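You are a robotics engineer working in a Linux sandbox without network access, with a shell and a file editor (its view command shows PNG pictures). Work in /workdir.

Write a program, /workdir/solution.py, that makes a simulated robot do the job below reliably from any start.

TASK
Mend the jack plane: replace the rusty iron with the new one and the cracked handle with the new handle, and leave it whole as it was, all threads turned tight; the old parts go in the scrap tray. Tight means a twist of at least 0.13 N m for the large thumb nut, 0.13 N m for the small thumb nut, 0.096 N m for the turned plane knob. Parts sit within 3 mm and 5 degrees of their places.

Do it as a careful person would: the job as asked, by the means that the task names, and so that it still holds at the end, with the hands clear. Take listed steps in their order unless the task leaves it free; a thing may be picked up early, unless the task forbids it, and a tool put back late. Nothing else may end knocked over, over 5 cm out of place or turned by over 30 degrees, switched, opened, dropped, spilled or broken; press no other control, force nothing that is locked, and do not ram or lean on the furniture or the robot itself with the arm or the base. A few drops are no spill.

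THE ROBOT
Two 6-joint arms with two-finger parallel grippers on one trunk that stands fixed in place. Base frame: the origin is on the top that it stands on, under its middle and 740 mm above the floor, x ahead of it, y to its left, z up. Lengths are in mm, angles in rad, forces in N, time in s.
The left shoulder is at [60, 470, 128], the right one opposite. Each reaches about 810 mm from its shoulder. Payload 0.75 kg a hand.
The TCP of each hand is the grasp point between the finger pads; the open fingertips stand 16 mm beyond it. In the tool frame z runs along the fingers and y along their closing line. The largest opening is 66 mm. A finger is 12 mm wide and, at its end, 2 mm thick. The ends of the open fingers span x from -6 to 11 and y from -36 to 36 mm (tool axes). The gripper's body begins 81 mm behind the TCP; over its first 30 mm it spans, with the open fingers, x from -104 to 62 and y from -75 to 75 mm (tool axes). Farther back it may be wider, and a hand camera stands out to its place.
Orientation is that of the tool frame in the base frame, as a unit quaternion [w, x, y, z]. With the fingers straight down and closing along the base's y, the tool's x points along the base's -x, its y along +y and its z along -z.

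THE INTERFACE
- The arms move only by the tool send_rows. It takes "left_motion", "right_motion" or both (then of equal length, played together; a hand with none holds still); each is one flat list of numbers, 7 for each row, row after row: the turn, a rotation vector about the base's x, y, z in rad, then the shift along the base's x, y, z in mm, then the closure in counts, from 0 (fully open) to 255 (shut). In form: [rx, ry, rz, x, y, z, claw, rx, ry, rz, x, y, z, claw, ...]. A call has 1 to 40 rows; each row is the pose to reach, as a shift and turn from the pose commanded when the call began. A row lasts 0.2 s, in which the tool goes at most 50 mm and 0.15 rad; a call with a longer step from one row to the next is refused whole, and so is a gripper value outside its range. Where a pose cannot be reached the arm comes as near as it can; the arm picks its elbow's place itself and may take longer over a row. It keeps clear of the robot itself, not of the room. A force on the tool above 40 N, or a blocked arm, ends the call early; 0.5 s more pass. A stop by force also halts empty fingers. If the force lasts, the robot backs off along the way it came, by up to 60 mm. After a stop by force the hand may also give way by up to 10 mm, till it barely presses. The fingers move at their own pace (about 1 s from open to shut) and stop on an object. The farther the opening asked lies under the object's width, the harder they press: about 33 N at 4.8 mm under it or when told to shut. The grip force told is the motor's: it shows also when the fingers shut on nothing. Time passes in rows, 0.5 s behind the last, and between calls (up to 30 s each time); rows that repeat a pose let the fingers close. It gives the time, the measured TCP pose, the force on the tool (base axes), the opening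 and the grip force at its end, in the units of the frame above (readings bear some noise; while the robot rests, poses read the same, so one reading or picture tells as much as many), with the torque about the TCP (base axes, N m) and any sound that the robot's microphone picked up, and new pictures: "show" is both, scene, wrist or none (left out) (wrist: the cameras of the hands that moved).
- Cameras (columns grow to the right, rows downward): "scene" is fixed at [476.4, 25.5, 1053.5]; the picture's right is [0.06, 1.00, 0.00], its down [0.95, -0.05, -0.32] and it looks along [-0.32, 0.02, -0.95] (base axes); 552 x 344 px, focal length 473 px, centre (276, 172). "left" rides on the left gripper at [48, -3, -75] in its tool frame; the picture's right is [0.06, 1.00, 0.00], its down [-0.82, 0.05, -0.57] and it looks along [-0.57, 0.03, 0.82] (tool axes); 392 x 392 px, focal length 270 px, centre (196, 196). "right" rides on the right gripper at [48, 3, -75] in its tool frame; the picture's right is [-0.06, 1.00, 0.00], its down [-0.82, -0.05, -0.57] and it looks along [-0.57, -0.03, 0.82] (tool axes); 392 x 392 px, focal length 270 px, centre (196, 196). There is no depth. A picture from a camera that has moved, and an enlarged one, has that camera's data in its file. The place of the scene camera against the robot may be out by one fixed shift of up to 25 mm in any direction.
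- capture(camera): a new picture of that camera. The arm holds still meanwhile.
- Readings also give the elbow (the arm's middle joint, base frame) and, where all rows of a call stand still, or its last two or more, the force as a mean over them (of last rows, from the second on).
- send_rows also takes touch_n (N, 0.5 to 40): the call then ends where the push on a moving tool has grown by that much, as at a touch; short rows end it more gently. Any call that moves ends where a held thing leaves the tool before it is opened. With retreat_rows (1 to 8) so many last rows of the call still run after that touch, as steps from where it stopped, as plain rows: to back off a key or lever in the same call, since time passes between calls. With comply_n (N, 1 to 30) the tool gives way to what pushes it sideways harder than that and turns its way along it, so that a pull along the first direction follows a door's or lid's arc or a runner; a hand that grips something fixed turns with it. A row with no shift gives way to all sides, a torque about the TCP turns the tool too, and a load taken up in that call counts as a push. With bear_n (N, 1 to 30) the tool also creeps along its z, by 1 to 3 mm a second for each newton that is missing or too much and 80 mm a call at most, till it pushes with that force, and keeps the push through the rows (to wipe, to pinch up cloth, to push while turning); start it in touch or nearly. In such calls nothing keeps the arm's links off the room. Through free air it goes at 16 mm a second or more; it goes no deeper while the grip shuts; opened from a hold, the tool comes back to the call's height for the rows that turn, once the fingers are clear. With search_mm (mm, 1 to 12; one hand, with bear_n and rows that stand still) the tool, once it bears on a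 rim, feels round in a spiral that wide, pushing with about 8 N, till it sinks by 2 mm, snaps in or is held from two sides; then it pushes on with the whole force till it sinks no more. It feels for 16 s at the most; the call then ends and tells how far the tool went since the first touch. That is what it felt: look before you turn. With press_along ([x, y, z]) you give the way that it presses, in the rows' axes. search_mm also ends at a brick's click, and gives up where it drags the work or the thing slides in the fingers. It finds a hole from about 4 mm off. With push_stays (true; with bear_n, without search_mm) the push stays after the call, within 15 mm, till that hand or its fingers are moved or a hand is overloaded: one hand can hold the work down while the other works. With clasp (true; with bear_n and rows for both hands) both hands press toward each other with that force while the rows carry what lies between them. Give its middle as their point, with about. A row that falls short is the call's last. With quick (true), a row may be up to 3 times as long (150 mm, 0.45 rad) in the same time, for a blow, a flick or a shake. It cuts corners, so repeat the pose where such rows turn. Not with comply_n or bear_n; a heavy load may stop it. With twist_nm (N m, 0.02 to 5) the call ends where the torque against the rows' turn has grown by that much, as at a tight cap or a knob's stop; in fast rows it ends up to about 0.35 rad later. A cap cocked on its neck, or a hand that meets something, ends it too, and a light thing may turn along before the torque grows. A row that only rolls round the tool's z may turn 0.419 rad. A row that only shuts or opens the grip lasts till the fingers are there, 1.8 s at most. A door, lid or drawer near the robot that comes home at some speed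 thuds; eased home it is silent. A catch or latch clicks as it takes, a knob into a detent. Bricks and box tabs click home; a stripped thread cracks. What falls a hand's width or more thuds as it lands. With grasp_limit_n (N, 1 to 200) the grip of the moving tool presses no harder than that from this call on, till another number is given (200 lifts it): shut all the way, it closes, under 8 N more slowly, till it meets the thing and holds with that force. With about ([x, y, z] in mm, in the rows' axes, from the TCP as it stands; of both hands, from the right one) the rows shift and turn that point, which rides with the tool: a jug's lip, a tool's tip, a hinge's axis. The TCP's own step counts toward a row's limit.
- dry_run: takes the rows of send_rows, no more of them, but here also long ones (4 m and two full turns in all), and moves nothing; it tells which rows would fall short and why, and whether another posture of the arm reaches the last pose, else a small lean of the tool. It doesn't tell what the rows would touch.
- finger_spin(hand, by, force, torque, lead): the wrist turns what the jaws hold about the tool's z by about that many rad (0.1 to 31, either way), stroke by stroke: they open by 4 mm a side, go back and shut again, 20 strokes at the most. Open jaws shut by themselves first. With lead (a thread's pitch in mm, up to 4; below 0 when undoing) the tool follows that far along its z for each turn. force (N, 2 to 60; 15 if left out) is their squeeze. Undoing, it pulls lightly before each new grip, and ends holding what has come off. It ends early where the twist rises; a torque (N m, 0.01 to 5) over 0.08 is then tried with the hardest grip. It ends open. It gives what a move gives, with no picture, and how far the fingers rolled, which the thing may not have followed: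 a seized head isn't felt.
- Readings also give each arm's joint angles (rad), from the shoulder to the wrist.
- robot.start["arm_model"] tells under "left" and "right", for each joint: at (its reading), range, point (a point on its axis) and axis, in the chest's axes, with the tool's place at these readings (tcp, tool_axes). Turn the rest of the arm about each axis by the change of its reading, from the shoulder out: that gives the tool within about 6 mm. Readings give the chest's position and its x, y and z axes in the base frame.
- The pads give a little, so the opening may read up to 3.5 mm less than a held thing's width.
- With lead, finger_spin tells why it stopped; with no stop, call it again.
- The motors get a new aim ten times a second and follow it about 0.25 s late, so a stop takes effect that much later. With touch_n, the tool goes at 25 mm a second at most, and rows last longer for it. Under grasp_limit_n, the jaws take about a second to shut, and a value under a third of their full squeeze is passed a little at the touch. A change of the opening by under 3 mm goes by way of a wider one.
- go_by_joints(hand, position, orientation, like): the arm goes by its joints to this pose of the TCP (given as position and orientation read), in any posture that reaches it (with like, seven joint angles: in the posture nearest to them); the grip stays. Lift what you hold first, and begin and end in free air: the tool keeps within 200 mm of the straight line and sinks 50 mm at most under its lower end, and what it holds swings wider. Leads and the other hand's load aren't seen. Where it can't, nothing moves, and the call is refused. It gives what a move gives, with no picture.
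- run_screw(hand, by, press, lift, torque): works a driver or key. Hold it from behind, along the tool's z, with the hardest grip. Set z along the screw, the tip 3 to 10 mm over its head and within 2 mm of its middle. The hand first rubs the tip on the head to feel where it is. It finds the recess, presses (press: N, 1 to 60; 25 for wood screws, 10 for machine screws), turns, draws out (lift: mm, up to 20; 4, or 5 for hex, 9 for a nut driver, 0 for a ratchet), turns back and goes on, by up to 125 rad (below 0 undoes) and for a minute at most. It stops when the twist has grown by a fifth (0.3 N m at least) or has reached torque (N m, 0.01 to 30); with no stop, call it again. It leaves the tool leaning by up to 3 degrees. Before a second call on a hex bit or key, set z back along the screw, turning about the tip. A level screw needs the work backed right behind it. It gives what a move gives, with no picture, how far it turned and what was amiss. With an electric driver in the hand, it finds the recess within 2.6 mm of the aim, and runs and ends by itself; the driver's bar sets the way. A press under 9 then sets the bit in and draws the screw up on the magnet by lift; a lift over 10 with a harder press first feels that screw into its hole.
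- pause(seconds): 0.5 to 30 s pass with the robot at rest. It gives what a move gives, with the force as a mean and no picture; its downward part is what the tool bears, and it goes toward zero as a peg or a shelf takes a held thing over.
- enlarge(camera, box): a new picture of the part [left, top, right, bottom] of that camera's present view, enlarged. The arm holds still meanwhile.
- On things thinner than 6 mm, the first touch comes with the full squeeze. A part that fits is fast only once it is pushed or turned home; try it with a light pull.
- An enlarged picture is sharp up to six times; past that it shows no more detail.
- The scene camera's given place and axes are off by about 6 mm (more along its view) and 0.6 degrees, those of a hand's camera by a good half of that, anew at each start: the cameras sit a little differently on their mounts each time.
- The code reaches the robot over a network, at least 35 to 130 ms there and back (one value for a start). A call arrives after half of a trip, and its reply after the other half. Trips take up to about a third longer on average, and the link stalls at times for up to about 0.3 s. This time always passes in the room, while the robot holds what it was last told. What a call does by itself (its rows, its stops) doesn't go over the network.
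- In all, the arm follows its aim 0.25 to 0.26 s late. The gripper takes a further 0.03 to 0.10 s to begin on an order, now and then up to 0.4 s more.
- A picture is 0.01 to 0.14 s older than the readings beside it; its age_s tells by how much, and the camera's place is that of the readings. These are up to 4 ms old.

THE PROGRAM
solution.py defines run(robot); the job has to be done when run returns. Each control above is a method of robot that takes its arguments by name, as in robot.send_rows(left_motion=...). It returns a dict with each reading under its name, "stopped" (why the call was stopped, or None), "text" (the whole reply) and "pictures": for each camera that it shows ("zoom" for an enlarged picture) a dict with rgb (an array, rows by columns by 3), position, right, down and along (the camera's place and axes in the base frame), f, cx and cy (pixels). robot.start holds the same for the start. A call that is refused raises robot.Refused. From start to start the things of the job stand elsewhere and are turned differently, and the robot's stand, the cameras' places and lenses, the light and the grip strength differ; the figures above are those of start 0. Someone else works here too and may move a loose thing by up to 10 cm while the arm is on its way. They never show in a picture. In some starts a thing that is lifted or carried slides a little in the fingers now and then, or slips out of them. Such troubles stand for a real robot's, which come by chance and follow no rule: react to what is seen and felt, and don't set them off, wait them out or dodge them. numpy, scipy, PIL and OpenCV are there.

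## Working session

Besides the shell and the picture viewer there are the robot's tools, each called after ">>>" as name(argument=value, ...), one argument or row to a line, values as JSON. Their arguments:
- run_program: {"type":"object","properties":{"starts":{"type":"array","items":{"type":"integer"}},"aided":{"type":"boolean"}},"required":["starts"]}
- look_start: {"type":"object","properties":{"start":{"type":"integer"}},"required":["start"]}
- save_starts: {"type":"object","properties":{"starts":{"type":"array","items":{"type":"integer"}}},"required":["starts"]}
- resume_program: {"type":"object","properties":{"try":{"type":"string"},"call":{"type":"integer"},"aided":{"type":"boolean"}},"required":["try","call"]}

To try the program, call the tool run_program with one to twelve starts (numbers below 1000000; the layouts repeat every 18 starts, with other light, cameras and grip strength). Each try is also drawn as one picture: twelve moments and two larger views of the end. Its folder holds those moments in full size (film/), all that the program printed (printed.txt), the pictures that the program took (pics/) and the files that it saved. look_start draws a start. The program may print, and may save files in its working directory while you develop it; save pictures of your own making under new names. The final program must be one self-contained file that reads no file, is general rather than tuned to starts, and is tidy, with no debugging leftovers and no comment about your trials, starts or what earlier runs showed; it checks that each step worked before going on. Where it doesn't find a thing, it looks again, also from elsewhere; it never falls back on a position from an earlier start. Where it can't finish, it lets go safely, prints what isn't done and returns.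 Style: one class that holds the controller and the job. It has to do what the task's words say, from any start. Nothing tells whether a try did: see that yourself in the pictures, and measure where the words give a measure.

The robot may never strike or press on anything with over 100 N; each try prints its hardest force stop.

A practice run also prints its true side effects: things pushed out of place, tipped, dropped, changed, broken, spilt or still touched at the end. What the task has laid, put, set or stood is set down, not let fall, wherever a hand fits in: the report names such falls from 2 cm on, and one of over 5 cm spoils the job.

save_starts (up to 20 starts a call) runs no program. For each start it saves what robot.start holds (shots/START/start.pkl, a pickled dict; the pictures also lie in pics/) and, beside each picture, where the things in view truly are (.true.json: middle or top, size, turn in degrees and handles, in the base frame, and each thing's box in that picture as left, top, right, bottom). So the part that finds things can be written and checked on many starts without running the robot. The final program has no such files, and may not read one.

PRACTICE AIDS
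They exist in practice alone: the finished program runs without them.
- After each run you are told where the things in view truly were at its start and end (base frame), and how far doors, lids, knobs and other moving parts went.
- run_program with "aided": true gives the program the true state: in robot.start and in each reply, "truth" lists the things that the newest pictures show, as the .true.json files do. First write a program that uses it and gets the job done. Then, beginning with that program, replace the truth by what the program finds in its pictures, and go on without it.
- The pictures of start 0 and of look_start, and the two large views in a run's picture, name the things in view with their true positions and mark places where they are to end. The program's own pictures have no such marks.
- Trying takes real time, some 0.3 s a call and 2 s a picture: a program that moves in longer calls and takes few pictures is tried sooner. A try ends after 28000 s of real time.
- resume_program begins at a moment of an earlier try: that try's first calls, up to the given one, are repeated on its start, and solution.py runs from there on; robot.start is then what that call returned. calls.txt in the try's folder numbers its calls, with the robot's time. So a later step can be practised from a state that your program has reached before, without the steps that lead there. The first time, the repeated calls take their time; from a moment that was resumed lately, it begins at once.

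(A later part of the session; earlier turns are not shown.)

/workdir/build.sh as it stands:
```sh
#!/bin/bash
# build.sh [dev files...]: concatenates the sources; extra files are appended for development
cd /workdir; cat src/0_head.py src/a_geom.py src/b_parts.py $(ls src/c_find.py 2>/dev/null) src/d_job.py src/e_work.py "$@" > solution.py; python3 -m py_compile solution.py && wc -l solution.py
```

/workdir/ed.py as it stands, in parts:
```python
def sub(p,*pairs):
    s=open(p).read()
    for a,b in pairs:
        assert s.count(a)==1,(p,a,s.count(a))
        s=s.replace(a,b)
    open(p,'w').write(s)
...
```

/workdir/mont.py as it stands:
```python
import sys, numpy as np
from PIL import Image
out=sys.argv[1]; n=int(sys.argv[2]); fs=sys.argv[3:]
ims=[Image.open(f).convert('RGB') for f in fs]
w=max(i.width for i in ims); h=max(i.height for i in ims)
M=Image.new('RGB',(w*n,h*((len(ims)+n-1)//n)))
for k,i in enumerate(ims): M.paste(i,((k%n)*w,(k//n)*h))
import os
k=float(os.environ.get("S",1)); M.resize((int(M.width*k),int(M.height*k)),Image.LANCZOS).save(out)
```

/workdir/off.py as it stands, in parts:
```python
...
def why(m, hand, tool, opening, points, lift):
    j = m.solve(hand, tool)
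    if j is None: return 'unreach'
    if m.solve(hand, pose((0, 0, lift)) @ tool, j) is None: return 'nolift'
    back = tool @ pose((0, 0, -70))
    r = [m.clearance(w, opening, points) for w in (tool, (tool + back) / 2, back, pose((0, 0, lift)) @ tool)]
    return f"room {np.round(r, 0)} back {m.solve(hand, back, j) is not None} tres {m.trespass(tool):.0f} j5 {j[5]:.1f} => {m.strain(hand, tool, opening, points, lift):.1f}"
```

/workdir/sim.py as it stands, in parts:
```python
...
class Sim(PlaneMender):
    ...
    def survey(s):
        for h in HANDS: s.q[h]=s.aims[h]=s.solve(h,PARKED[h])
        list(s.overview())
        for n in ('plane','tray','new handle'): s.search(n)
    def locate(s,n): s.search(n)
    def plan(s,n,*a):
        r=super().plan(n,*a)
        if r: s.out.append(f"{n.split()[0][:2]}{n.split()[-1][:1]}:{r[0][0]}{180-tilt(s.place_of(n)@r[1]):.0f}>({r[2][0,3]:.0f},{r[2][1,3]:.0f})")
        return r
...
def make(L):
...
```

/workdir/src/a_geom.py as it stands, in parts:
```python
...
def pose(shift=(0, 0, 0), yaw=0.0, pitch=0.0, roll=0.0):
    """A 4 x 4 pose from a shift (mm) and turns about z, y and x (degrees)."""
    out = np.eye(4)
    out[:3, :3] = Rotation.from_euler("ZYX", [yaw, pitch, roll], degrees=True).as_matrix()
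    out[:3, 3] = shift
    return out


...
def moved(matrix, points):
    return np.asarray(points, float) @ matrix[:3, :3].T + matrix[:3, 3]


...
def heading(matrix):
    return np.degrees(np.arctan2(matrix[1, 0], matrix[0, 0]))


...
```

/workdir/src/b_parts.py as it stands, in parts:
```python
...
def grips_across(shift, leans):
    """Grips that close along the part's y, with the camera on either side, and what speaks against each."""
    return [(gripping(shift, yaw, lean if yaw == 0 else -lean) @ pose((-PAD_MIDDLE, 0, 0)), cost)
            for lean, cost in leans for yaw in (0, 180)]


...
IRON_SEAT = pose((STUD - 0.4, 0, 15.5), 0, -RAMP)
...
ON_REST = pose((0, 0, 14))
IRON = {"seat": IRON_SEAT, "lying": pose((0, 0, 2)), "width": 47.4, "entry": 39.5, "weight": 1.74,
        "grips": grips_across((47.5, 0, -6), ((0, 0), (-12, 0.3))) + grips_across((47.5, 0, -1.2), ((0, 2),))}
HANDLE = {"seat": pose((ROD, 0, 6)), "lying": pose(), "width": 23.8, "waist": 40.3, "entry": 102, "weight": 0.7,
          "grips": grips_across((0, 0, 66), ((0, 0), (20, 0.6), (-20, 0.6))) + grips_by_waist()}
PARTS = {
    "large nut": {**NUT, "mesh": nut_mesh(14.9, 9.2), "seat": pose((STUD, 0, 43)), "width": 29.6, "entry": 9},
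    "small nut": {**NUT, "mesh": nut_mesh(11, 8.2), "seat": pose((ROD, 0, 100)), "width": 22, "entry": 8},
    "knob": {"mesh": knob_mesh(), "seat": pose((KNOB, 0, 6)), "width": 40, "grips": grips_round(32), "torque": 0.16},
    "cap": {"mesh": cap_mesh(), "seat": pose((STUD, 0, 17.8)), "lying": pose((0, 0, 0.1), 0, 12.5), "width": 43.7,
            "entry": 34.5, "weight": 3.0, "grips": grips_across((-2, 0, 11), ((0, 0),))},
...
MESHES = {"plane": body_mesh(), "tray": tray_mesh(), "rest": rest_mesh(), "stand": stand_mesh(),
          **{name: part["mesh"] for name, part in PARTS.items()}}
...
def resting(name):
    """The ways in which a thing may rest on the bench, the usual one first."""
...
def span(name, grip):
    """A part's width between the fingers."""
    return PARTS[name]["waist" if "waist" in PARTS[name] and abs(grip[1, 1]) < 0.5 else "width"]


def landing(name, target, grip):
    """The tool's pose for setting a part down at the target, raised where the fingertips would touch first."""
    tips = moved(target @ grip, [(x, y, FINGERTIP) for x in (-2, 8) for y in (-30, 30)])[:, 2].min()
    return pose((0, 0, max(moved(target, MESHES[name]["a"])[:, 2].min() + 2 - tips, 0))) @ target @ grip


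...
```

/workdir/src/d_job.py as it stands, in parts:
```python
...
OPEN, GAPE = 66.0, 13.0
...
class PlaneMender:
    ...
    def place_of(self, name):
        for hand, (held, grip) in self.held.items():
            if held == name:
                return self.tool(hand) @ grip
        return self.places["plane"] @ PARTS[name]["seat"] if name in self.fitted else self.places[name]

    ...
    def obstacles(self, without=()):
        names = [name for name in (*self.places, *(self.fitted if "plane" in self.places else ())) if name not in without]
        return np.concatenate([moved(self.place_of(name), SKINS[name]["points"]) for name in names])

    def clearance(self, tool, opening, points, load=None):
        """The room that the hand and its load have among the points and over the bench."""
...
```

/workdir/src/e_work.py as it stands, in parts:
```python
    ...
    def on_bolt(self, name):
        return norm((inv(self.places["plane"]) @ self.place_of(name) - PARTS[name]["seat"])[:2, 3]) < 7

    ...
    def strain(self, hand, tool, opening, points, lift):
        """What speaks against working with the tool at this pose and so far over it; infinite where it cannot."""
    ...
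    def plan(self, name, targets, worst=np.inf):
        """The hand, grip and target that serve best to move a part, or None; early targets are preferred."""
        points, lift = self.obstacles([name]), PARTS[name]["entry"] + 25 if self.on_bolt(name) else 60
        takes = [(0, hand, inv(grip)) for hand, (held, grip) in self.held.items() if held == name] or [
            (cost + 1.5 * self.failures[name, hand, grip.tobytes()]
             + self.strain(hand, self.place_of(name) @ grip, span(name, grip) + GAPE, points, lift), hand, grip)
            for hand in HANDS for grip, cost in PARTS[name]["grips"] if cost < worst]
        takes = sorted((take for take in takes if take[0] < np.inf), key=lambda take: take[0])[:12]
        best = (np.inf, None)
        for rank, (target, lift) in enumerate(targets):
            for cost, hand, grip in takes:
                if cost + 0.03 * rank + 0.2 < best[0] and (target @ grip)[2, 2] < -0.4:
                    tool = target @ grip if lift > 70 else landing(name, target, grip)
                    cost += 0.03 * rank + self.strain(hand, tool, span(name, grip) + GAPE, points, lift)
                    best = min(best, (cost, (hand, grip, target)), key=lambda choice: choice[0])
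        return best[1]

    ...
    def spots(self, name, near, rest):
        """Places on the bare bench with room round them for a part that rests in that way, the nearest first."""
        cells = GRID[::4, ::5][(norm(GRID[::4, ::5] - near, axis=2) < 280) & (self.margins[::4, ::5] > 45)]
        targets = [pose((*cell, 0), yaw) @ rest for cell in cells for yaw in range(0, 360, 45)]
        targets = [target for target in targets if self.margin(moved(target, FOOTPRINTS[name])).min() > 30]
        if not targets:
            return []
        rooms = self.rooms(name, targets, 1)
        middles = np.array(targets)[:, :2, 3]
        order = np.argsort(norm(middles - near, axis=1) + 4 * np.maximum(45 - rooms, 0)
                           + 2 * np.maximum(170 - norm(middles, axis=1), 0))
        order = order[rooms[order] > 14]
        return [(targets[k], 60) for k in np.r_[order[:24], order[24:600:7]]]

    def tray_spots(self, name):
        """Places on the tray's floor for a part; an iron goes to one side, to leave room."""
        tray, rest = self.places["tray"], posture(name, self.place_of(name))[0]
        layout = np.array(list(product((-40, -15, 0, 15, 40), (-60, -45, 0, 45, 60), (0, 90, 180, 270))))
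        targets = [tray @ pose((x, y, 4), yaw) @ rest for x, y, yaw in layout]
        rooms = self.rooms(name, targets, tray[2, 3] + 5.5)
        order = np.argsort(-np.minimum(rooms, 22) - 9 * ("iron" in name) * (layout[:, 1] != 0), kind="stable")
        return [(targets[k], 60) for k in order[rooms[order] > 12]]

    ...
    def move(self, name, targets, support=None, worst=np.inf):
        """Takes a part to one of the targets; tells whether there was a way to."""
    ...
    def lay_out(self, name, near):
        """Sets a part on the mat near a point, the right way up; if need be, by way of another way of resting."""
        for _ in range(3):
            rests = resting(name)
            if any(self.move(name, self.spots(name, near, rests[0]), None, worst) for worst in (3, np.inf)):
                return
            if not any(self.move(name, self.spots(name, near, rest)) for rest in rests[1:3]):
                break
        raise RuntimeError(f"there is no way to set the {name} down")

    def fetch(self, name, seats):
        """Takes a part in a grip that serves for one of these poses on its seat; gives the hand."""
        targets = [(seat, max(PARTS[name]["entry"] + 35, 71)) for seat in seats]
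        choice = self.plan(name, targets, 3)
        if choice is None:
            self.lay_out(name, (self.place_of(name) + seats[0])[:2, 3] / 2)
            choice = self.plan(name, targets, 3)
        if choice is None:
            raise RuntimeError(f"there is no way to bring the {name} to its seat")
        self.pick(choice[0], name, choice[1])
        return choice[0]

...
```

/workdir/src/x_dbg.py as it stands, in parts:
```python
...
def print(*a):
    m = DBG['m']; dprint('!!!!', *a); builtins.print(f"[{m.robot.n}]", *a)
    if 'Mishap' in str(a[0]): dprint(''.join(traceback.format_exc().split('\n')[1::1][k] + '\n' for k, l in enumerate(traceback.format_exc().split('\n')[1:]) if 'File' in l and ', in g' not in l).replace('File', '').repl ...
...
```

```bash
cd /workdir && sed -n 290,544p src/d_job.py; cat off.py; cat src/x_dbg.py
```

```text
        if name in self.places:
            meshes += [placed(self.whole(other), inv(camera) @ place) for other, place in self.places.items()
                       if other not in (name, "tray", "rest") and norm((place - self.places[name])[:2, 3]) < 170]
        return joined(*meshes)

    def confirm(self, name, picture, starts=1, leniency=0.0):
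        """Fits a thing near its known place in a picture and corrects it and the arm; tells if it is there."""
        hand, joints = picture["hand"], picture["joints"]
        slots, change = np.r_[self.slots[hand], self.slots[name]], abs(joints - self.looked[hand])
        self.spread[self.slots[hand], self.slots[hand]] += (ARM_DRIFT ** 2 * min(1, 0.02 + change.max())
                                                            + REACH_DRIFT ** 2 * min(1, change[:3].max()))
        self.looked[hand] = joints

        def view_with(step):
            tool = bent(self.arms[hand], joints, self.errors[hand] + step[:21])[0]
            return inv(tool @ self.mounts[hand]) @ self.places[name] @ nudge(step[21:])

        centre = view_with(np.zeros(27))
        slopes = np.transpose([step_of(inv(centre) @ view_with(step)) for step in np.eye(27) * 1e-4]) / 1e-4
        spread = slopes @ self.spread[np.ix_(slots, slots)] @ slopes.T + camera_spread(centre, 0.06, 0.2)
        view, share, left = best_fit(picture, self.whole(name), centre, spread, self.cover(picture, name), starts)
        if share < 0.68 - FAINT.get(name, 0) - leniency:
            return False
        gain = self.spread[:, slots] @ slopes.T @ inv(spread)
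        step = gain @ step_of(inv(centre) @ view)
        self.spread -= gain @ (spread - left) @ gain.T
        for side in HANDS:
            self.errors[side] = self.errors[side] + step[self.slots[side]]
        for thing in self.places:
            self.places[thing] = self.places[thing] @ nudge(step[self.slots[thing]])
        return True

    def shows(self, picture, name):
        """The share of a thing that lies in a picture and not behind the fingers."""
        points = moved(inv(self.camera(picture)) @ self.places[name], SKINS[name]["points"][::9])
        return np.mean(within(picture, pixels(picture, points)) & ~hidden(points, self.cover(picture, None)))

    def evidence(self, picture, name=None):
        """What each pixel says for or against each tone; nothing where the hand or another thing explains it."""
        camera = self.camera(picture)
        blind = silhouette(picture, self.cover(picture, None), 4)
        if "tones" not in picture:
            picture["tones"] = tone_maps(picture, camera, blind)
        for other in self.places.keys() - {name}:
            mesh = placed(self.whole(other), inv(camera) @ self.places[other])
            for tone in set(mesh["paint"]):
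                alike = picture["tones"][tone] + (tone in (PLAIN, DARK)) * picture["tones"][GREY] > 0.2
                blind = blind | silhouette(picture, mesh, 4, tone) & alike
        return {tone: (2 * suits - 1) * ~blind for tone, suits in picture["tones"].items()}

    def look(self, hand, name):
        """Takes a picture, checks the hand's load in it and corrects the place of a thing that may have been nudged."""
        picture, slots = self.photo(hand), self.slots[name]
        if hand in self.held:
            self.inspect(picture)
        self.spread[np.ix_(slots, slots)] += own_spread(self.places[name], (0, 0, 0.23), (0.7, 0.7, 0))
        if not self.confirm(name, picture) and not self.confirm(name, picture, 15, 0.07):
            self.lost.add(name)
            raise RuntimeError(f"the {name} is not where it was")
        return picture

    def holds(self, hand):
        return abs(self.opening(hand) - span(*self.held[hand]) + 1.5) < 3.5

    def inspect(self, picture):
        """Measures how the load sits in the fingers."""
        hand = picture["hand"]
        (name, grip), mount = self.held[hand], self.mounts[hand]
        cover = self.cover(picture, name)
        if not self.holds(hand):
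            raise RuntimeError(f"the {name} has left the fingers")
        degrees, mm = ((0.3, 0.3, 0.1), (0.1, 0.1, 1.5)) if name in self.turns else ((0.7, 2, 0.7), (1.2, 0.3, 1.2))
        for starts, slack in ((1, 1), (20, 4)):
            spread = camera_spread(grip, slack * np.array(degrees), slack * np.array(mm))
            view, share, _ = best_fit(picture, MESHES[name], inv(mount) @ grip, spread, cover, starts)
            if share > 0.72 - FAINT.get(name, 0):
                break
        if share < 0.5 - FAINT.get(name, 0):
            raise RuntimeError(f"the {name} is not seen in the fingers")
        self.held[hand] = name, mount @ view

    def gauge(self, name, picture):
        """Where a part on the plane is seen to be, or None."""
        plane = inv(self.camera(picture)) @ self.places["plane"]
        cover = joined(self.cover(picture, None), placed(self.whole("plane", name), plane))
        spread = np.diag(np.r_[np.radians([2, 2, 3]), 1, 1, 3] ** 2)
        view, share, _ = best_fit(picture, MESHES[name], plane @ PARTS[name]["seat"], spread, cover, 6)
        return self.camera(picture) @ view if share > 0.65 else None

    def seated(self, name, place):
        """Whether a part at that place sits on its seat."""
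        off = inv(self.places["plane"] @ PARTS[name]["seat"]) @ place
        return norm(off[:3, 3]) < 2.8 and (tilt(off) if name in self.turns else np.degrees(norm(turn_of(off)))) < 4

    # ----------------------------------------------------------------------- finding
    def viewpoints(self, hand, point, height):
        """Poses of the tool, so high over the bench, from which its camera sees the point; the easiest first."""
        points, poses = self.obstacles(), []
        for yaw, back in product(range(0, 360, 30), (0.0, 0.25, 0.5)):
            tool = pose((*point[:2], 0), yaw) @ gripping((-back * height, 0, height))
            joints = self.solve(hand, tool)
            if joints is not None and self.clearance(tool, OPEN, points, self.held.get(hand)) > 30:
                cost = 4 * abs(back - 0.22) + abs(joints - self.joints(hand)).max() / 3
                poses.append((cost + self.strain(hand, tool, OPEN, points, 0), tool))
        return [tool for _, tool in sorted(poses, key=lambda pair: pair[0])]

    def nearest_hand(self, name):
        return min(self.held or HANDS, key=lambda hand: norm(self.place_of(name)[:2, 3] - SHOULDERS[hand]))

    def views(self, hand, point, heights):
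        """Pictures of a point on the bench from these heights, each from another side."""
        used = []
        if hand not in self.held:
            self.set_opening(hand, OPEN)
        for height in heights:
            tools = self.viewpoints(hand, point, height)
            tools.sort(key=lambda tool: any(norm(turn_of(inv(tool) @ other)) < 1 for other in used))
            if tools:
                used.append(tools[0])
                self.travel(hand, tools[0])
                yield self.photo(hand)

    def overview(self):
        """Pictures that together show the whole bench, from one hand and then the other."""
        for hand in sorted(HANDS, key=lambda hand: hand != self.busy):
            side = np.sign(SHOULDERS[hand][1])
            if hand not in self.held:
                self.set_opening(hand, OPEN)
            for x, y, yaw in OUTLOOKS:
                self.travel(hand, gripping((x, side * y, 300), side * yaw))
                yield self.photo(hand)

    def candidates(self, name, pictures):
        """Where a thing may be, going by these pictures: places with their pictures, the likeliest first."""
        yaws = np.arange(0, 360, 360 if "nut" in name else 12 if name in PARTS else 6)
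        rests = [(rest, self.whole(name)) for rest in resting(name)]
        if name == "new iron":
            rests.append((ON_REST, joined(MESHES[name], MESHES["rest"])))
        if "handle" in name:
            rests += [(pose((0, 0, 11), roll=roll), MESHES[name]) for roll in (65, -65)]
        elif name in PARTS:
            rests += [(pose((0, 0, height)) @ rests[0][0], MESHES[name]) for height in (20, 40)]
        guesses, found = [], []
        for picture in pictures:
            camera, evidence = self.camera(picture), self.evidence(picture, name)
            for rest, mesh in rests:
                guesses += [(score, place @ rest, picture, evidence, mesh)
                            for score, place in sightings(picture, camera, evidence, placed(mesh, rest), yaws)]
            if name in PARTS and "plane" in self.places and len(pictures) == 1:
                guesses.append((1, self.places["plane"] @ PARTS[name]["seat"], picture, evidence, MESHES[name]))
        for _, place, picture, evidence, mesh in sorted(guesses, key=lambda guess: -guess[0])[:16]:
            camera, spread = self.camera(picture), own_spread(place, 7 if name in PARTS else 3, 5)
            view, share, _ = best_fit(picture, mesh, inv(camera) @ place, spread, self.cover(picture, name), 6)
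            found.append((share * likeness(picture, evidence, placed(mesh, view)), camera @ view, picture))
        return [find[1:] for find in sorted(found, key=lambda find: -find[0]) if find[0] > 0.35]

    def adopt(self, name, place, picture):
        """Takes a sighting as a thing's place; tells whether the picture bears it out."""
        if name in PARTS:
            self.assume(name, place, 8, 15)
        else:
            self.assume(name, levelled(name, place), (0.1, 0.1, 4), (25, 25, 0.2))
        return self.confirm(name, picture, 12)

    def study(self, hand, name):
        """Looks at a thing closely from several sides; tells whether it is there."""
        picture, rise = None, 70 * (hand in self.held)
        for picture in self.views(hand, self.places[name][:3, 3], np.add((200, 170, 150), rise)):
            if not self.confirm(name, picture, 12):
                return False
        if picture is not None and name in PARTS:
            self.classify(name, picture)
        return picture is not None

    def classify(self, name, picture):
        """Notes what a part rests on, where that is its seat, the bench, the tray or the iron's rest."""
        place = self.places[name]
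        if name in self.turns and self.on_bolt(name) and self.height(name) < PARTS[name]["entry"]:
            self.turns[name] = np.clip(self.height(name) / PITCH, 0, TURNS)
        elif not self.seated(name, place):
            floors = (4,) if self.in_tray(name) else (0, 12) if name == "new iron" else (0,)
            flat = min((levelled(name, place, floor) for floor in floors), key=lambda flat: abs((flat - place)[2, 3]))
            if abs((flat - place)[2, 3]) < 5 and posture(name, place)[1] < 4:
                self.assume(name, flat, (0.2, 0.2, 2), (3, 3, 0.3))
                self.confirm(name, picture, 4)
            if name == "new iron" and abs((ON_REST - place)[2, 3]) < 5:
                self.assume("rest", self.places[name], 0, 0)
            return
        self.fitted.add(name)
        del self.places[name]

    def search(self, name):
        """Looks for a thing round the place where it was last known to be, and then all over the bench."""
        last = self.places.get(name)
        nearby = [] if last is None else self.views(self.nearest_hand(name), last[:3, 3], (280, 240, 260, 220))
        for picture in chain(nearby, self.overview()):
            for place, _ in self.candidates(name, [picture])[:1]:
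                if name == "new iron" and last is not None and abs(heading(inv(last) @ place)) > 90:
                    place = place @ pose(yaw=180)
                if self.adopt(name, place, picture) and self.study(self.nearest_hand(name), name):
                    return self.lost.discard(name)
                if last is not None:
                    self.places[name] = last
        raise RuntimeError(f"the {name} is not to be found")

    def sight(self, name):
        """Looks for a thing in the pictures of the whole bench."""
        if any(self.adopt(name, *candidate) for candidate in self.candidates(name, self.pictures)[:3]):
            for picture in sorted(self.pictures, key=lambda picture: -self.shows(picture, name)):
                if self.shows(picture, name) > 0.6:
                    self.confirm(name, picture, 8)
        else:
            self.places.pop(name, None)

    def chart(self):
        """Maps how far each point of the grid lies inside the bench's mat, and if an elbow has a wall behind it."""
        self.bare |= cKDTree(self.obstacles()[:, :2]).query(GRID, distance_upper_bound=30)[0] < 30
        for picture in self.pictures:
            mat = from_above(picture, self.camera(picture), self.evidence(picture)[MAT] > 0) > 0.5
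            self.bare |= cv2.morphologyEx(np.uint8(mat), cv2.MORPH_OPEN, np.ones((6, 6))) > 0
        inside, outside = (cv2.distanceTransform(np.uint8(side), cv2.DIST_L2, 5) for side in (self.bare, ~self.bare))
        self.margins = CELL * (inside - outside)
        for picture in self.pictures[::len(OUTLOOKS)]:
            if picture["tones"][PALE][len(picture["rgb"]) // 2:].mean() < 0.15:
                self.arms[picture["hand"]]["elbow room"] = 150

    def prepare(self, hand):
        """Brings a hand to its place of waiting and finds its camera's seat."""
        self.play(hand, np.linspace(self.joints(hand), self.solve(hand, PARKED[hand]), 8)[1:])
        self.anchor(hand)
        for yaw in (0, 40, -40, 170):
            if yaw:
                self.travel(hand, PARKED[hand] @ pose(yaw=yaw))
            if self.calibrate(hand):
                return
        raise RuntimeError(f"the {hand} camera does not make out the fingers")

    def locate(self, *names):
        """Finds things in the pictures of the whole bench and then looks at each of them closely."""
        self.pictures = self.pictures or list(self.overview())
        for name in names:
            self.sight(name)
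        self.chart()
        for name in sorted(names, key=lambda name: name not in self.places):
            hands = sorted(HANDS, key=lambda hand: hand != self.busy) if name == "plane" else [None]
            if name not in self.places or not all(self.study(hand or self.nearest_hand(name), name) for hand in hands):
                self.search(name)
        self.chart()

    def survey(self):
        """Finds the plane, the tray and the new handle, and learns the arms' errors from them."""
        for hand in HANDS:
            self.prepare(hand)
        self.pictures = []
        self.locate("plane", "tray", "new handle")
exec(open('/workdir/solution.py').read().split('# ---- development only')[0])
import pickle, time, glob, dev
np.set_printoptions(suppress=True, linewidth=200, precision=2)
def state(run, k):
    k, n, d, g = pickle.load(open(f'/workdir/runs/{run}/state{k}.pkl', 'rb'))
    m = PlaneMender.__new__(PlaneMender); m.failures = Counter(); m.__dict__.update(d)
    m.now = [r for r in pickle.load(open(f'/workdir/runs/{run}/log.pkl', 'rb')) if r[0] <= n and 'time' in r[3] and 'left_position' in r[3]][-1][3]
    return m
def shots(run):
    """(call, hand, reply, picture file) for each logged hand picture"""
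    L = [(n, 'left' if 'left_motion' in kw else 'right', r) for n, k, kw, r in pickle.load(open(f'/workdir/runs/{run}/log.pkl', 'rb')) if kw.get('show') == 'wrist']
    fs = sorted((f for f in glob.glob(f'/workdir/runs/{run}/pics/*.png') if f.endswith(('left.png', 'right.png'))), key=lambda f: int(f.split('/')[-1].split('_')[0]))
    return [(*l, f) for l, f in zip(L, fs[-len(L):])]
def draw(c, mesh, view, cover=None, s=2, im=None, col=(0, 255, 255)):
    if im is None: im = cv2.resize(c['rgb'], None, fx=s, fy=s, interpolation=cv2.INTER_CUBIC)
    for u, v in (outline(c, mesh, view, cover, 3, 3000)['places'] + .5) * s - .5: cv2.circle(im, (int(u * 16), int(v * 16)), 12, col, -1, cv2.LINE_AA, 4)
    return im
def fixarms(m, s):
    d = pickle.load(open(f'/workdir/runs/{s}/log.pkl', 'rb'))
    for h in HANDS:
        a = m.arms[h]
        if 'signs' not in a:
            g = np.sign([-a['axes'][0, 2], 1, 1, 1, 1, -a['axes'][5] @ a['tool'][:3, 2]]); a['signs'] = g; a['axes'] = a['axes'] * g[:, None]; a['at'] = a['at'] * g
            a['cross'] = np.cross(np.eye(3), a['axes'][:, None]); m.errors[h][:6] *= g
def why(m, hand, tool, opening, points, lift):
    j = m.solve(hand, tool)
    if j is None: return 'unreach'
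    if m.solve(hand, pose((0, 0, lift)) @ tool, j) is None: return 'nolift'
    back = tool @ pose((0, 0, -70))
    r = [m.clearance(w, opening, points) for w in (tool, (tool + back) / 2, back, pose((0, 0, lift)) @ tool)]
    return f"room {np.round(r, 0)} back {m.solve(hand, back, j) is not None} tres {m.trespass(tool):.0f} j5 {j[5]:.1f} => {m.strain(hand, tool, opening, points, lift):.1f}"


# ---- development only
import pickle, time, traceback, builtins, base64
np.set_printoptions(suppress=True, linewidth=200, precision=2)
DBG = {"n": 0, "log": [], "m": None, "tag": "", "quiet": 0, "k": 0, "out": open('log.txt', 'w')}
def dprint(*a): builtins.print(*a, file=DBG['out'], flush=True)
def print(*a):
    m = DBG['m']; dprint('!!!!', *a); builtins.print(f"[{m.robot.n}]", *a)
    if 'Mishap' in str(a[0]): dprint(''.join(traceback.format_exc().split('\n')[1::1][k] + '\n' for k, l in enumerate(traceback.format_exc().split('\n')[1:]) if 'File' in l and ', in g' not in l).replace('File', '').replace('solution.py', ''))
def ddraw(c, mesh, view, cover, tag, s=2):
    im = cv2.resize(np.ascontiguousarray(c['rgb']), None, fx=s, fy=s, interpolation=cv2.INTER_CUBIC)
    for u, v in (outline(c, mesh, view, cover, 3, 3000)['places'] + .5) * s - .5:
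        cv2.circle(im, (int(u * 16), int(v * 16)), 12, (0, 255, 255), -1, cv2.LINE_AA, 4)
    cv2.putText(im, tag, (5, 18), 0, .6, (255, 255, 0), 2)
    cv2.imwrite(f"o{DBG['n']:03d}.jpg", im[..., ::-1]); DBG['n'] += 1
_best_fit = best_fit
def best_fit(picture, mesh, centre, spread, cover=None, starts=1):
    r = _best_fit(picture, mesh, centre, spread, cover, starts); d = step_of(inv(centre) @ r[0])
    if 'candidates' not in DBG['tag']:
        dprint(f"   fit o{DBG['n']:03d} {DBG['tag']} share {r[1]:.2f} step", np.degrees(d[:3]).round(1), d[3:].round(1))
        ddraw(picture, mesh, r[0], cover, f"{DBG['n']} {DBG['tag']} {r[1]:.2f}")
    return r
class Spy:
    def __init__(s, robot): s.r = robot; s.start = robot.start; s.Refused = robot.Refused; s.n = 0
    def __getattr__(s, k):
        f = getattr(s.r, k)
        def g(**kw):
            r = f(**kw); s.n += 1
            DBG['log'].append((s.n, k, {a: b for a, b in kw.items()}, {a: b for a, b in r.items() if a not in ('pictures',)}))
            odd = [l for l in r.get('text', '').split('\n') if not l.startswith(('left_', 'right_', 'chest', 'time', 'left joints', 'right joints', 'truth', 'picture'))]
            if r.get('stopped') or k != 'dry_run' and any('heard' in l or 'leant' in l or 'press' in l or 'reach' in l for l in odd): dprint(f'  [{s.n}]', k, {a: b for a, b in kw.items() if 'motion' not in a}, 'STOP', ' / '.join(odd)[:300])
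            return r
        return g
def wrap(name, show=lambda *a, **k: ''):
    f = getattr(PlaneMender, name)
    def g(self, *a, **k):
        DBG['tag'] = name + ' ' + ' '.join(x for x in a if isinstance(x, str))
        tag = DBG['tag']; n0 = self.robot.n
        r = f(self, *a, **k)
        t = show(self, r, *a, **k)
        if t is not None: dprint(f"[{n0}-{self.robot.n} t{self.now['time']:.0f}]", tag, t)
        return r
    g.__name__ = name
    setattr(PlaneMender, name, g)
def _miss(self, r, hand, goal, *a, **k):
    g = gap(self.tool(hand), goal)
    return f"at {goal[:3, 3].round(0)} miss {np.degrees(g[:3]).round(1)} {g[3:].round(1)} F {self.now[hand + '_contact_force']} w {self.opening(hand)}"
def _pl(P): return f"{P[:3, 3].round(1)} y{heading(P):.1f} t{tilt(P):.1f}"
TN = {'plane': 'jack plane', 'tray': 'scrap tray', 'new iron': 'new iron', 'new handle': 'new handle', 'cap': 'lever cap', 'large nut': 'large thumb nut', 'small nut': 'small thumb nut', 'rusty iron': 'rusty iron', 'cracked handle': 'cracked handle', 'knob': 'turned plane knob'}
def tru(m, *names):
    return ' | '.join(f"{t['name'][:9]} {t['centre']} {t['yaw']} {t['tilt']}".replace('.0', '') for t in m.now.get('truth', []) if 'centre' in t and t['name'] in [TN.get(n) for n in names])
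for _n in ('settle', 'glide', 'travel'): wrap(_n, _miss)
wrap('thread', lambda m, r, hand, name, *a, **k: f"h {m.height(name):.1f} off {(inv(m.places['plane'] @ PARTS[name]['seat']) @ m.place_of(name))[:2, 3].round(1)} F {m.now[hand + '_contact_force']}")
for _n in ('confirm', 'inspect'): wrap(_n, lambda *a, **k: None)
wrap('candidates', lambda m, r, name, *a: ' ; '.join(_pl(c[0]) for c in r[:3]) + ' TRUE ' + tru(m, name))
wrap('study', lambda m, r, hand, name: f"{r} {_pl(m.place_of(name))} fitted {name in m.fitted} TRUE {tru(m, name)}")
wrap('gauge', lambda m, r, name, *a: 'None' if r is None else _pl(inv(m.places['plane'] @ PARTS[name]['seat']) @ r))
wrap('plan', lambda m, r, *a: 'None' if r is None else f"{r[0]} tool tilt {180 - tilt(m.place_of(a[0]) @ r[1]):.0f} -> {_pl(r[2])}")
wrap('chart', lambda m, r, *a: cv2.imwrite('chart.png', np.uint8(np.clip(128 + m.margins, 0, 255) * (abs(m.margins) > 6))) and str([m.arms[h]['elbow room'] for h in HANDS]))
wrap('look', lambda m, r, hand, name: tru(m, name, DBG.get('part')) + (f" grip {np.degrees(turn_of(inv(DBG['g0']) @ m.held[hand][1])).round(1)} {m.held[hand][1][:3, 3].round(1)} h {m.height(m.held[hand][0]):.1f}" if hand in m.held else ''))
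wrap('take', lambda m, r, hand, *a: DBG.update(g0=m.held[hand][1]) or str(m.held[hand][1][:3, 3]))
wrap('tug', lambda m, r, hand: f"{r} F {m.now[hand + '_contact_force']}")
wrap('close', lambda m, r, hand, *a: f"w {m.opening(hand)} G {m.now[hand + '_grasp_force']}")
wrap('roll', lambda m, r, hand, *a, **k: f"{r} j5 {m.joints(hand)[5]:.3f} lag {m.aims[hand][5] - m.joints(hand)[5]:.3f} Tz {m.now[hand + '_torque'][2]} F {m.now[hand + '_contact_force']} turns {m.turns.get(DBG.get('part'), 0):.2f}")
wrap('anchor', lambda m, r, hand: f"{m.tool(hand)[:3, 3]} F {m.now[hand + '_contact_force']}")
wrap('wrist_for', lambda m, r, *a: f"{r[0]} {r[1]:.1f} {r[2]:.1f}")
def save(m, name):
    pickle.dump((DBG['k'], m.robot.n, {a: b for a, b in m.__dict__.items() if a not in ('robot', 'now')} | ({'pictures': []} if DBG['k'] > 2 else {'pictures': [{a: b for a, b in p.items() if a not in ('soft', 'tones')} for p in m.pictures]}), DBG.get('g0')), open(name, 'wb'))
_attempt, _recover = PlaneMender.attempt, PlaneMender.recover
def attempt(m, step, name):
    k = DBG['k']
    if k < DBG.get('first', 0) or (k >= globals().get('LAST', 99) and step.__name__ != 'withdraw'): DBG['k'] += 1; return True
    save(m, f'state{k}.pkl'); DBG['part'] = name
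    dprint(f'==== {k} {step.__name__} {name} call {m.robot.n} t {m.now["time"]} real {time.strftime("%X")}')
    if DBG.pop('recover', 0): m.recover(name)
    r = _attempt(m, step, name); DBG['k'] += 1
    return r
def recover(m, name):
    save(m, f"state{DBG['k']}r{m.robot.n}.pkl"); dprint('---- recover', name, m.lost); _recover(m, name)
PlaneMender.attempt, PlaneMender.recover = attempt, recover
def run(robot):
    if "STATE" in globals():
        m = PlaneMender.__new__(PlaneMender); m.robot = Spy(robot); m.now = robot.start
        DBG['first'], m.robot.n, d, DBG['g0'] = pickle.loads(base64.b64decode(STATE)); m.failures = Counter(); m.__dict__.update(d); DBG['recover'] = globals().get('RECOVER', 0)
    else: m = PlaneMender(Spy(robot))
    DBG['m'] = m
    try: exp(m) if 'exp' in globals() else m.mend()
    except Exception: builtins.print(traceback.format_exc()[-1500:]); dprint(traceback.format_exc()); save(m, 'crash.pkl')
    pickle.dump(DBG['log'], open('log.pkl', 'wb'))
```

```bash
cd /workdir && cat > t_w.py <<'EOF'
from sim import *
for L in (3,11,12,16):
    m=make(L); m.survey(); m.locate('new iron')
    P=m.places['new iron']; print('L',L,'iron',P[:3,3].round(0),round(heading(P)),'plane',m.places['plane'][:2,3].round(0),round(heading(m.places['plane'])),'handle',m.places['new handle'][:2,3].round(0))
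    m.fitted-={'large nut','cap','rusty iron'}
    pts=m.obstacles(['new iron'])
    for lean in (-45,-30,-20,-12,0,12,20,30):
        for g,c in grips_across((47.5,0,-6),((lean,0),)):
            t=P@g; seat=m.places['plane']@IRON_SEAT@g
            print('  ',lean,t[:3,3].round(0),'|',why(m,'left',t,47.4+GAPE,pts,60),'| seat',why(m,'left',seat,47.4+GAPE,pts,75)[-60:])
EOF
python3 t_w.py; S=0.6 python3 mont.py /tmp/m.png 2 shots/{3,11,12,16}/pics/000_scene.png
```

```text
L 3 iron [213. 352.  14.] 101 plane [145.  60.] 100 handle [274.  29.]
   -45 [206. 390.  22.] | room [-2. 20. 35.  8.] back True tres 0 j5 2.9 => inf | seat unreach
   -45 [207. 385.  17.] | room [-2. 21. 32.  8.] back True tres 0 j5 -0.3 => inf | seat unreach
   -30 [205. 394.  24.] | room [-1. 15. 26.  8.] back True tres 0 j5 2.8 => 11.7 | seat unreach
   -30 [206. 388.  20.] | room [-2. 15. 26.  9.] back True tres 0 j5 -0.4 => inf | seat room [-23.   3.  27.  32.] back False tres 0 j5 -0.0 => inf
   -20 [204. 396.  24.] | room [-7.  6. 19.  7.] back True tres 0 j5 2.6 => inf | seat unreach
   -20 [206. 390.  22.] | room [-1.  9. 19.  7.] back True tres 0 j5 -0.5 => 12.6 | seat room [-5. 23. 27. 32.] back True tres 0 j5 -0.0 => inf
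   -12 [204. 399.  24.] | room [-10.   4.  18.   6.] back True tres 0 j5 2.5 => inf | seat unreach
   -12 [205. 392.  23.] | room [-7.  4. 18.  6.] back True tres 0 j5 -0.6 => inf | seat room [ 6. 26. 29. 35.] back True tres 0 j5 -0.0 => 0.9
   0 [203. 402.  24.] | room [-10.  -2.   9.   5.] back True tres 0 j5 2.2 => inf | seat unreach
   0 [205. 395.  24.] | room [-10.   2.   9.   7.] back True tres 0 j5 -0.9 => inf | seat room [ 6. 29. 40. 39.] back True tres 0 j5 -0.0 => 0.6
   12 [203. 405.  23.] | room [-15.  -9.   3.   3.] back True tres 0 j5 1.7 => inf | seat unreach
   12 [204. 399.  24.] | room [-10.  -3.   3.   5.] back True tres 0 j5 -1.4 => inf | seat room [-7. 22. 38. 39.] back True tres 0 j5 -0.0 => inf
   20 [202. 407.  22.] | room [-21. -16. -25.  -2.] back True tres 0 j5 1.4 => inf | seat unreach
   20 [204. 401.  24.] | room [-17. -10.  -2.   2.] back True tres 0 j5 -1.7 => inf | seat room [-18.  13.  26.  38.] back True tres 0 j5 -0.0 => inf
   30 [202. 409.  20.] | unreach | seat unreach
   30 [203. 404.  24.] | unreach | seat room [-20.   3.  18.  35.] back True tres 0 j5 -0.1 => inf
L 11 iron [183. 350.  14.] 108 plane [150.  79.] 78 handle [ 20. 242.]
   -45 [171. 387.  22.] | room [-6.  8. 22. -2.] back True tres 0 j5 3.0 => inf | seat nolift
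   -45 [173. 382.  17.] | room [-4.  8. 11. -2.] back True tres 0 j5 -0.2 => inf | seat nolift
   -30 [170. 390.  24.] | room [-9.  1. 14. -2.] back True tres 0 j5 2.9 => inf | seat room [ 5. 16. 25. 32.] back True tres 0 j5 2.8 => 1.5
   -30 [172. 385.  20.] | room [-7.  2. 15. -2.] back True tres 0 j5 -0.2 => inf | seat room [-23.   3.  21.  32.] back True tres 0 j5 -0.3 => inf
   -20 [169. 393.  24.] | room [-9. -6.  8. -2.] back True tres 0 j5 2.8 => inf | seat room [ 6. 22. 27. 34.] back True tres 0 j5 2.8 => 1.2
   -20 [171. 387.  22.] | room [-9. -3.  8. -2.] back True tres 0 j5 -0.3 => inf | seat room [-5. 23. 27. 32.] back True tres 0 j5 -0.3 => inf
   -12 [168. 395.  24.] | room [-12.  -6.   6.  -1.] back True tres 0 j5 2.7 => inf | seat room [ 6. 25. 29. 36.] back True tres 0 j5 2.8 => 1.0
   -12 [170. 389.  23.] | room [-9. -6.  6. -1.] back True tres 0 j5 -0.4 => inf | seat room [ 6. 26. 29. 35.] back True tres 0 j5 -0.3 => 0.7
   0 [167. 398.  24.] | room [-20.  -8.   5.  -1.] back True tres 0 j5 2.5 => inf | seat room [ 6. 31. 38. 37.] back True tres 0 j5 2.8 => 0.6
   0 [169. 392.  24.] | room [-12.  -5.   5.  -1.] back True tres 0 j5 -0.6 => inf | seat room [ 6. 29. 40. 39.] back True tres 0 j5 -0.4 => 0.5
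   12 [166. 402.  23.] | unreach | seat room [ 6. 23. 34. 36.] back True tres 0 j5 2.7 => 0.4
   12 [168. 395.  24.] | unreach | seat room [-7. 22. 38. 39.] back True tres 0 j5 -0.5 => inf
   20 [166. 403.  22.] | unreach | seat room [ 1. 18. 23. 34.] back True tres 0 j5 2.6 => 1.4
   20 [168. 397.  24.] | unreach | seat room [-18.  13.  26.  38.] back True tres 0 j5 -0.6 => inf
   30 [165. 406.  20.] | unreach | seat room [-10.  18.  18.  28.] back True tres 0 j5 2.3 => inf
   30 [167. 400.  24.] | unreach | seat room [-20.   3.  18.  35.] back True tres 0 j5 -0.8 => inf
L 12 iron [115. 311.  14.] 84 plane [114. -17.] 82 handle [ -5. 156.]
   -45 [119. 349.  22.] | room [-6.  5. 23. -2.] back True tres 0 j5 3.0 => inf | seat unreach
   -45 [119. 345.  17.] | room [-5.  6.  1. -2.] back True tres 0 j5 -0.1 => inf | seat unreach
   -30 [119. 353.  24.] | room [-10.   1.  13.   1.] back True tres 0 j5 2.9 => inf | seat unreach
   -30 [119. 347.  20.] | room [-8.  2. 12. -2.] back True tres 0 j5 -0.2 => inf | seat unreach
   -20 [120. 356.  24.] | room [-10.  -2.   5.   1.] back True tres 0 j5 2.8 => inf | seat room [ 3. 21. 27. 32.] back False tres 0 j5 2.9 => inf
   -20 [119. 350.  22.] | room [-10.  -2.   5.   1.] back True tres 0 j5 -0.3 => inf | seat room [-5. 21. 27. 32.] back False tres 0 j5 -0.2 => inf
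   -12 [120. 358.  24.] | room [-13.  -5.   4.   1.] back True tres 0 j5 2.8 => inf | seat room [ 3. 21. 29. 34.] back True tres 0 j5 2.9 => 2.2
   -12 [119. 352.  23.] | room [-10.  -2.   4.   1.] back True tres 0 j5 -0.4 => inf | seat room [ 3. 21. 29. 34.] back True tres 0 j5 -0.2 => 1.6
   0 [120. 362.  24.] | room [-23. -13.   4.   1.] back True tres 0 j5 2.5 => inf | seat room [ 6. 22. 33. 34.] back True tres 0 j5 2.9 => 1.6
   0 [120. 355.  24.] | room [-13.  -6.   5.   1.] back True tres 0 j5 -0.6 => inf | seat room [ 6. 22. 33. 34.] back True tres 0 j5 -0.2 => 1.1
   12 [121. 365.  23.] | unreach | seat room [ 6. 23. 34. 35.] back True tres 0 j5 2.9 => 1.2
   12 [120. 358.  24.] | unreach | seat room [-7. 22. 34. 35.] back True tres 0 j5 -0.3 => inf
   20 [121. 367.  22.] | unreach | seat room [ 1. 18. 23. 34.] back True tres 0 j5 2.8 => 2.0
   20 [120. 361.  24.] | unreach | seat room [-18.  13.  26.  35.] back True tres 0 j5 -0.3 => inf
   30 [121. 369.  20.] | unreach | seat room [-10.  18.  18.  28.] back True tres 0 j5 2.7 => inf
   30 [120. 363.  24.] | unreach | seat room [-20.   3.  18.  35.] back True tres 0 j5 -0.4 => inf
L 16 iron [209. 346.  14.] 106 plane [198.  -7.] 97 handle [ 58. 128.]
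   -45 [198. 383.  22.] | room [-2. 21. 37.  7.] back True tres 0 j5 2.9 => inf | seat unreach
   -45 [200. 378.  17.] | room [-2. 21. 37.  7.] back True tres 0 j5 -0.2 => inf | seat unreach
   -30 [197. 387.  24.] | room [-1. 16. 27.  6.] back True tres 0 j5 2.8 => 11.8 | seat unreach
   -30 [199. 381.  20.] | room [-2. 16. 26.  6.] back True tres 0 j5 -0.3 => inf | seat unreach
   -20 [197. 389.  24.] | room [-3. 11. 24.  5.] back True tres 0 j5 2.7 => inf | seat nolift
   -20 [198. 383.  22.] | room [-1. 11. 24.  6.] back True tres 0 j5 -0.4 => 12.6 | seat nolift
   -12 [196. 392.  24.] | room [-7.  4. 15.  5.] back True tres 0 j5 2.6 => inf | seat room [ 6. 25. 29. 36.] back False tres 0 j5 3.0 => inf
   -12 [198. 385.  23.] | room [-4.  8. 15.  5.] back True tres 0 j5 -0.5 => inf | seat room [ 6. 26. 29. 35.] back False tres 0 j5 -0.1 => inf
   0 [195. 395.  24.] | room [-12.  -6.   8.   4.] back True tres 0 j5 2.4 => inf | seat room [ 6. 31. 38. 37.] back True tres 0 j5 3.0 => 1.9
   0 [197. 388.  24.] | room [-10.  -4.   8.   4.] back True tres 0 j5 -0.8 => inf | seat room [ 6. 29. 40. 39.] back True tres 0 j5 -0.1 => 1.1
   12 [194. 398.  23.] | room [-17.  -7.   2.   3.] back True tres 0 j5 1.9 => inf | seat room [ 6. 23. 34. 36.] back True tres 0 j5 3.0 => 1.6
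   12 [196. 392.  24.] | room [-14.  -6.   7.   3.] back True tres 0 j5 -1.2 => inf | seat room [-7. 22. 38. 39.] back True tres 0 j5 -0.2 => inf
   20 [194. 400.  22.] | unreach | seat room [ 1. 18. 23. 34.] back True tres 0 j5 2.9 => 2.4
   20 [195. 394.  24.] | unreach | seat room [-18.  13.  26.  38.] back True tres 0 j5 -0.2 => inf
   30 [193. 402.  20.] | unreach | seat room [-10.  18.  18.  28.] back True tres 0 j5 2.9 => inf
   30 [195. 397.  24.] | unreach | seat room [-20.   3.  18.  35.] back True tres 0 j5 -0.3 => inf
```

View /tmp/m.png

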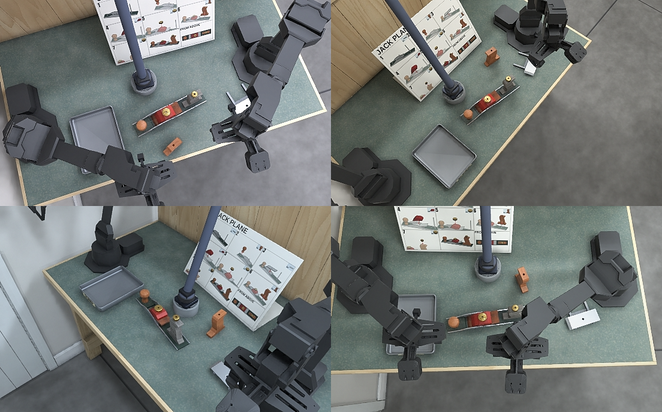

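```bash
cd /workdir && cat ed.py && python3 - <<'EOF'
from ed import *
sub(B,('''IRON = {"seat": IRON_SEAT, "lying": pose((0, 0, 2)), "width": 47.4, "entry": 39.5, "weight": 1.74,
        "grips": grips_across((47.5, 0, -6), ((0, 0), (-12, 0.3))) + grips_across((47.5, 0, -1.2), ((0, 2),))}''',
'''IRON = {"seat": IRON_SEAT, "lying": pose((0, 0, 2)), "width": 47.4, "entry": 39.5, "weight": 1.74,
        "grips": grips_across((47.5, 0, -6), ((0, 0), (-12, 0.3))) + grips_across((47.5, 0, -1.2), ((0, 2),))
        + [grip for x, z in product((0, -17, 17, -47), (-6, -1.2))
           for grip in grips_across((x, 0, z), ((0, 3 + abs(x) / 60 + (z > -6)),))]}'''),
('''    return pose((0, 0, max(moved(target, MESHES[name]["a"])[:, 2].min() + 2 - tips, 0))) @ target @ grip''',
'''    floor = min(moved(target, MESHES[name]["a"])[:, 2].min(), 4)
    return pose((0, 0, max(floor + 2 - tips, 0))) @ target @ grip'''))
sub(D,('''            if name == "new iron" and abs((ON_REST - place)[2, 3]) < 5:''','''            if name == "new iron" and abs((ON_REST - place)[2, 3]) < 5 and "rest" not in self.places:'''))
sub(E,('''            for hand in HANDS for grip, cost in PARTS[name]["grips"] if cost < worst]
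''','''            for hand in HANDS for grip, cost in PARTS[name]["grips"]
            if cost < worst and self.clearance(self.place_of(name) @ grip, span(name, grip), points) > -1]
'''),
('''    def tray_spots(self, name):''','''    def rest_spots(self, name):
        """Places on the rest from which the new iron can be taken to its seat, the easiest first."""
        if name != "new iron" or "rest" not in self.places:
            return []
        points, seat = self.obstacles([name]), self.places["plane"] @ IRON_SEAT

        def cost(target):
            return min(self.strain(hand, target @ grip, span(name, grip) + GAPE, points, 60)
                       + self.strain(hand, seat @ grip, span(name, grip) + GAPE, points, 75)
                       for hand in HANDS for grip, cost in PARTS[name]["grips"] if cost < 2)

        targets = [self.places["rest"] @ pose((0, y, 0), yaw) for y in (5, 30, 55) for yaw in (0, 180, 172, -172)]
        costs = np.array([cost(target) for target in targets])
        return [(targets[k], 60) for k in np.argsort(costs) if costs[k] < min(costs.min() + 3, 99)]

    def tray_spots(self, name):'''),
('''        """Sets a part on the mat near a point, the right way up; if need be, by way of another way of resting."""
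        for _ in range(3):''','''        """Sets a part the right way up on its rest or near a point; if need be, by way of another way of resting."""
        if self.move(name, self.rest_spots(name)):
            return
        for _ in range(3):'''),
('''        choice = self.plan(name, targets, 3)
        if choice is None:
            self.lay_out''','''        choice = self.plan(name, targets, 2)
        if choice is None:
            self.lay_out'''),
('''        points, lift = self.obstacles([name]), PARTS[name]["entry"] + 25 if self.on_bolt(name) else 60
''','''        if not targets:
            return None
        points, lift = self.obstacles([name]), PARTS[name]["entry"] + 25 if self.on_bolt(name) else 60
'''))
EOF
./build.sh src/x_dbg.py && time python3 sim.py 3 11 12 16
```

```text
def sub(p,*pairs):
    s=open(p).read()
    for a,b in pairs:
        assert s.count(a)==1,(p,a,s.count(a))
        s=s.replace(a,b)
    open(p,'w').write(s)
def between(p,a,b,new):
    s=open(p).read(); i=s.index(a); j=s.index(b,i); open(p,'w').write(s[:i]+new+s[j:])
A,B,C,D,E=('/workdir/src/'+f+'.py' for f in ('a_geom','b_parts','c_find','d_job','e_work'))
1814 solution.py
3 1070s cpu26 l@l5.8 lan:l0>(220,130) cac:l0>(20,180) rui:r12>(220,-230) nei:l0>(208,351) nei:l0>(148,44) cac:l12>(148,44) lan:l0>(148,44) l@l5.8 s@l5.8 smn:l0>(220,155) crh:l0>(220,5) crh:r20>(160,-245) neh:l0>(128,156) smn:l0>(128,156) s@l5.8 k@r5.8
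11 394s cpu12 l@l5.8 lan:l0>(240,55) cac:l0>(240,-45) rui:r12>(220,-230) nei:l0>(260,230) 
   FAIL fit new iron: there is no way to bring the new iron to its seat ['fit', 'fetch']
12 1038s cpu21 l@r5.8 lan:r0>(200,-45) cac:r0>(200,-120) rui:r12>(220,-280) nei:l0>(140,205) nei:l0>(112,-34) cac:r12>(112,-33) lan:r0>(112,-33) l@r5.8 s@l5.8 smn:l0>(220,80) crh:r20>(160,-295) neh:l0>(128,80) smn:l0>(128,80) s@l5.8 k@r5.8
16 1051s cpu25 l@r5.8 lan:r0>(120,-120) cac:r0>(280,-70) rui:r12>(270,-280) nei:l0>(204,345) nei:l0>(200,-24) cac:r12>(200,-23) lan:r0>(200,-23) l@r5.8 s@l5.8 smn:l0>(280,80) crh:r20>(210,-295) neh:l0>(186,90) smn:l0>(186,90) s@l5.8 k@r5.8
real	0m51.134s
user	1m23.731s
sys	0m0.139s
```

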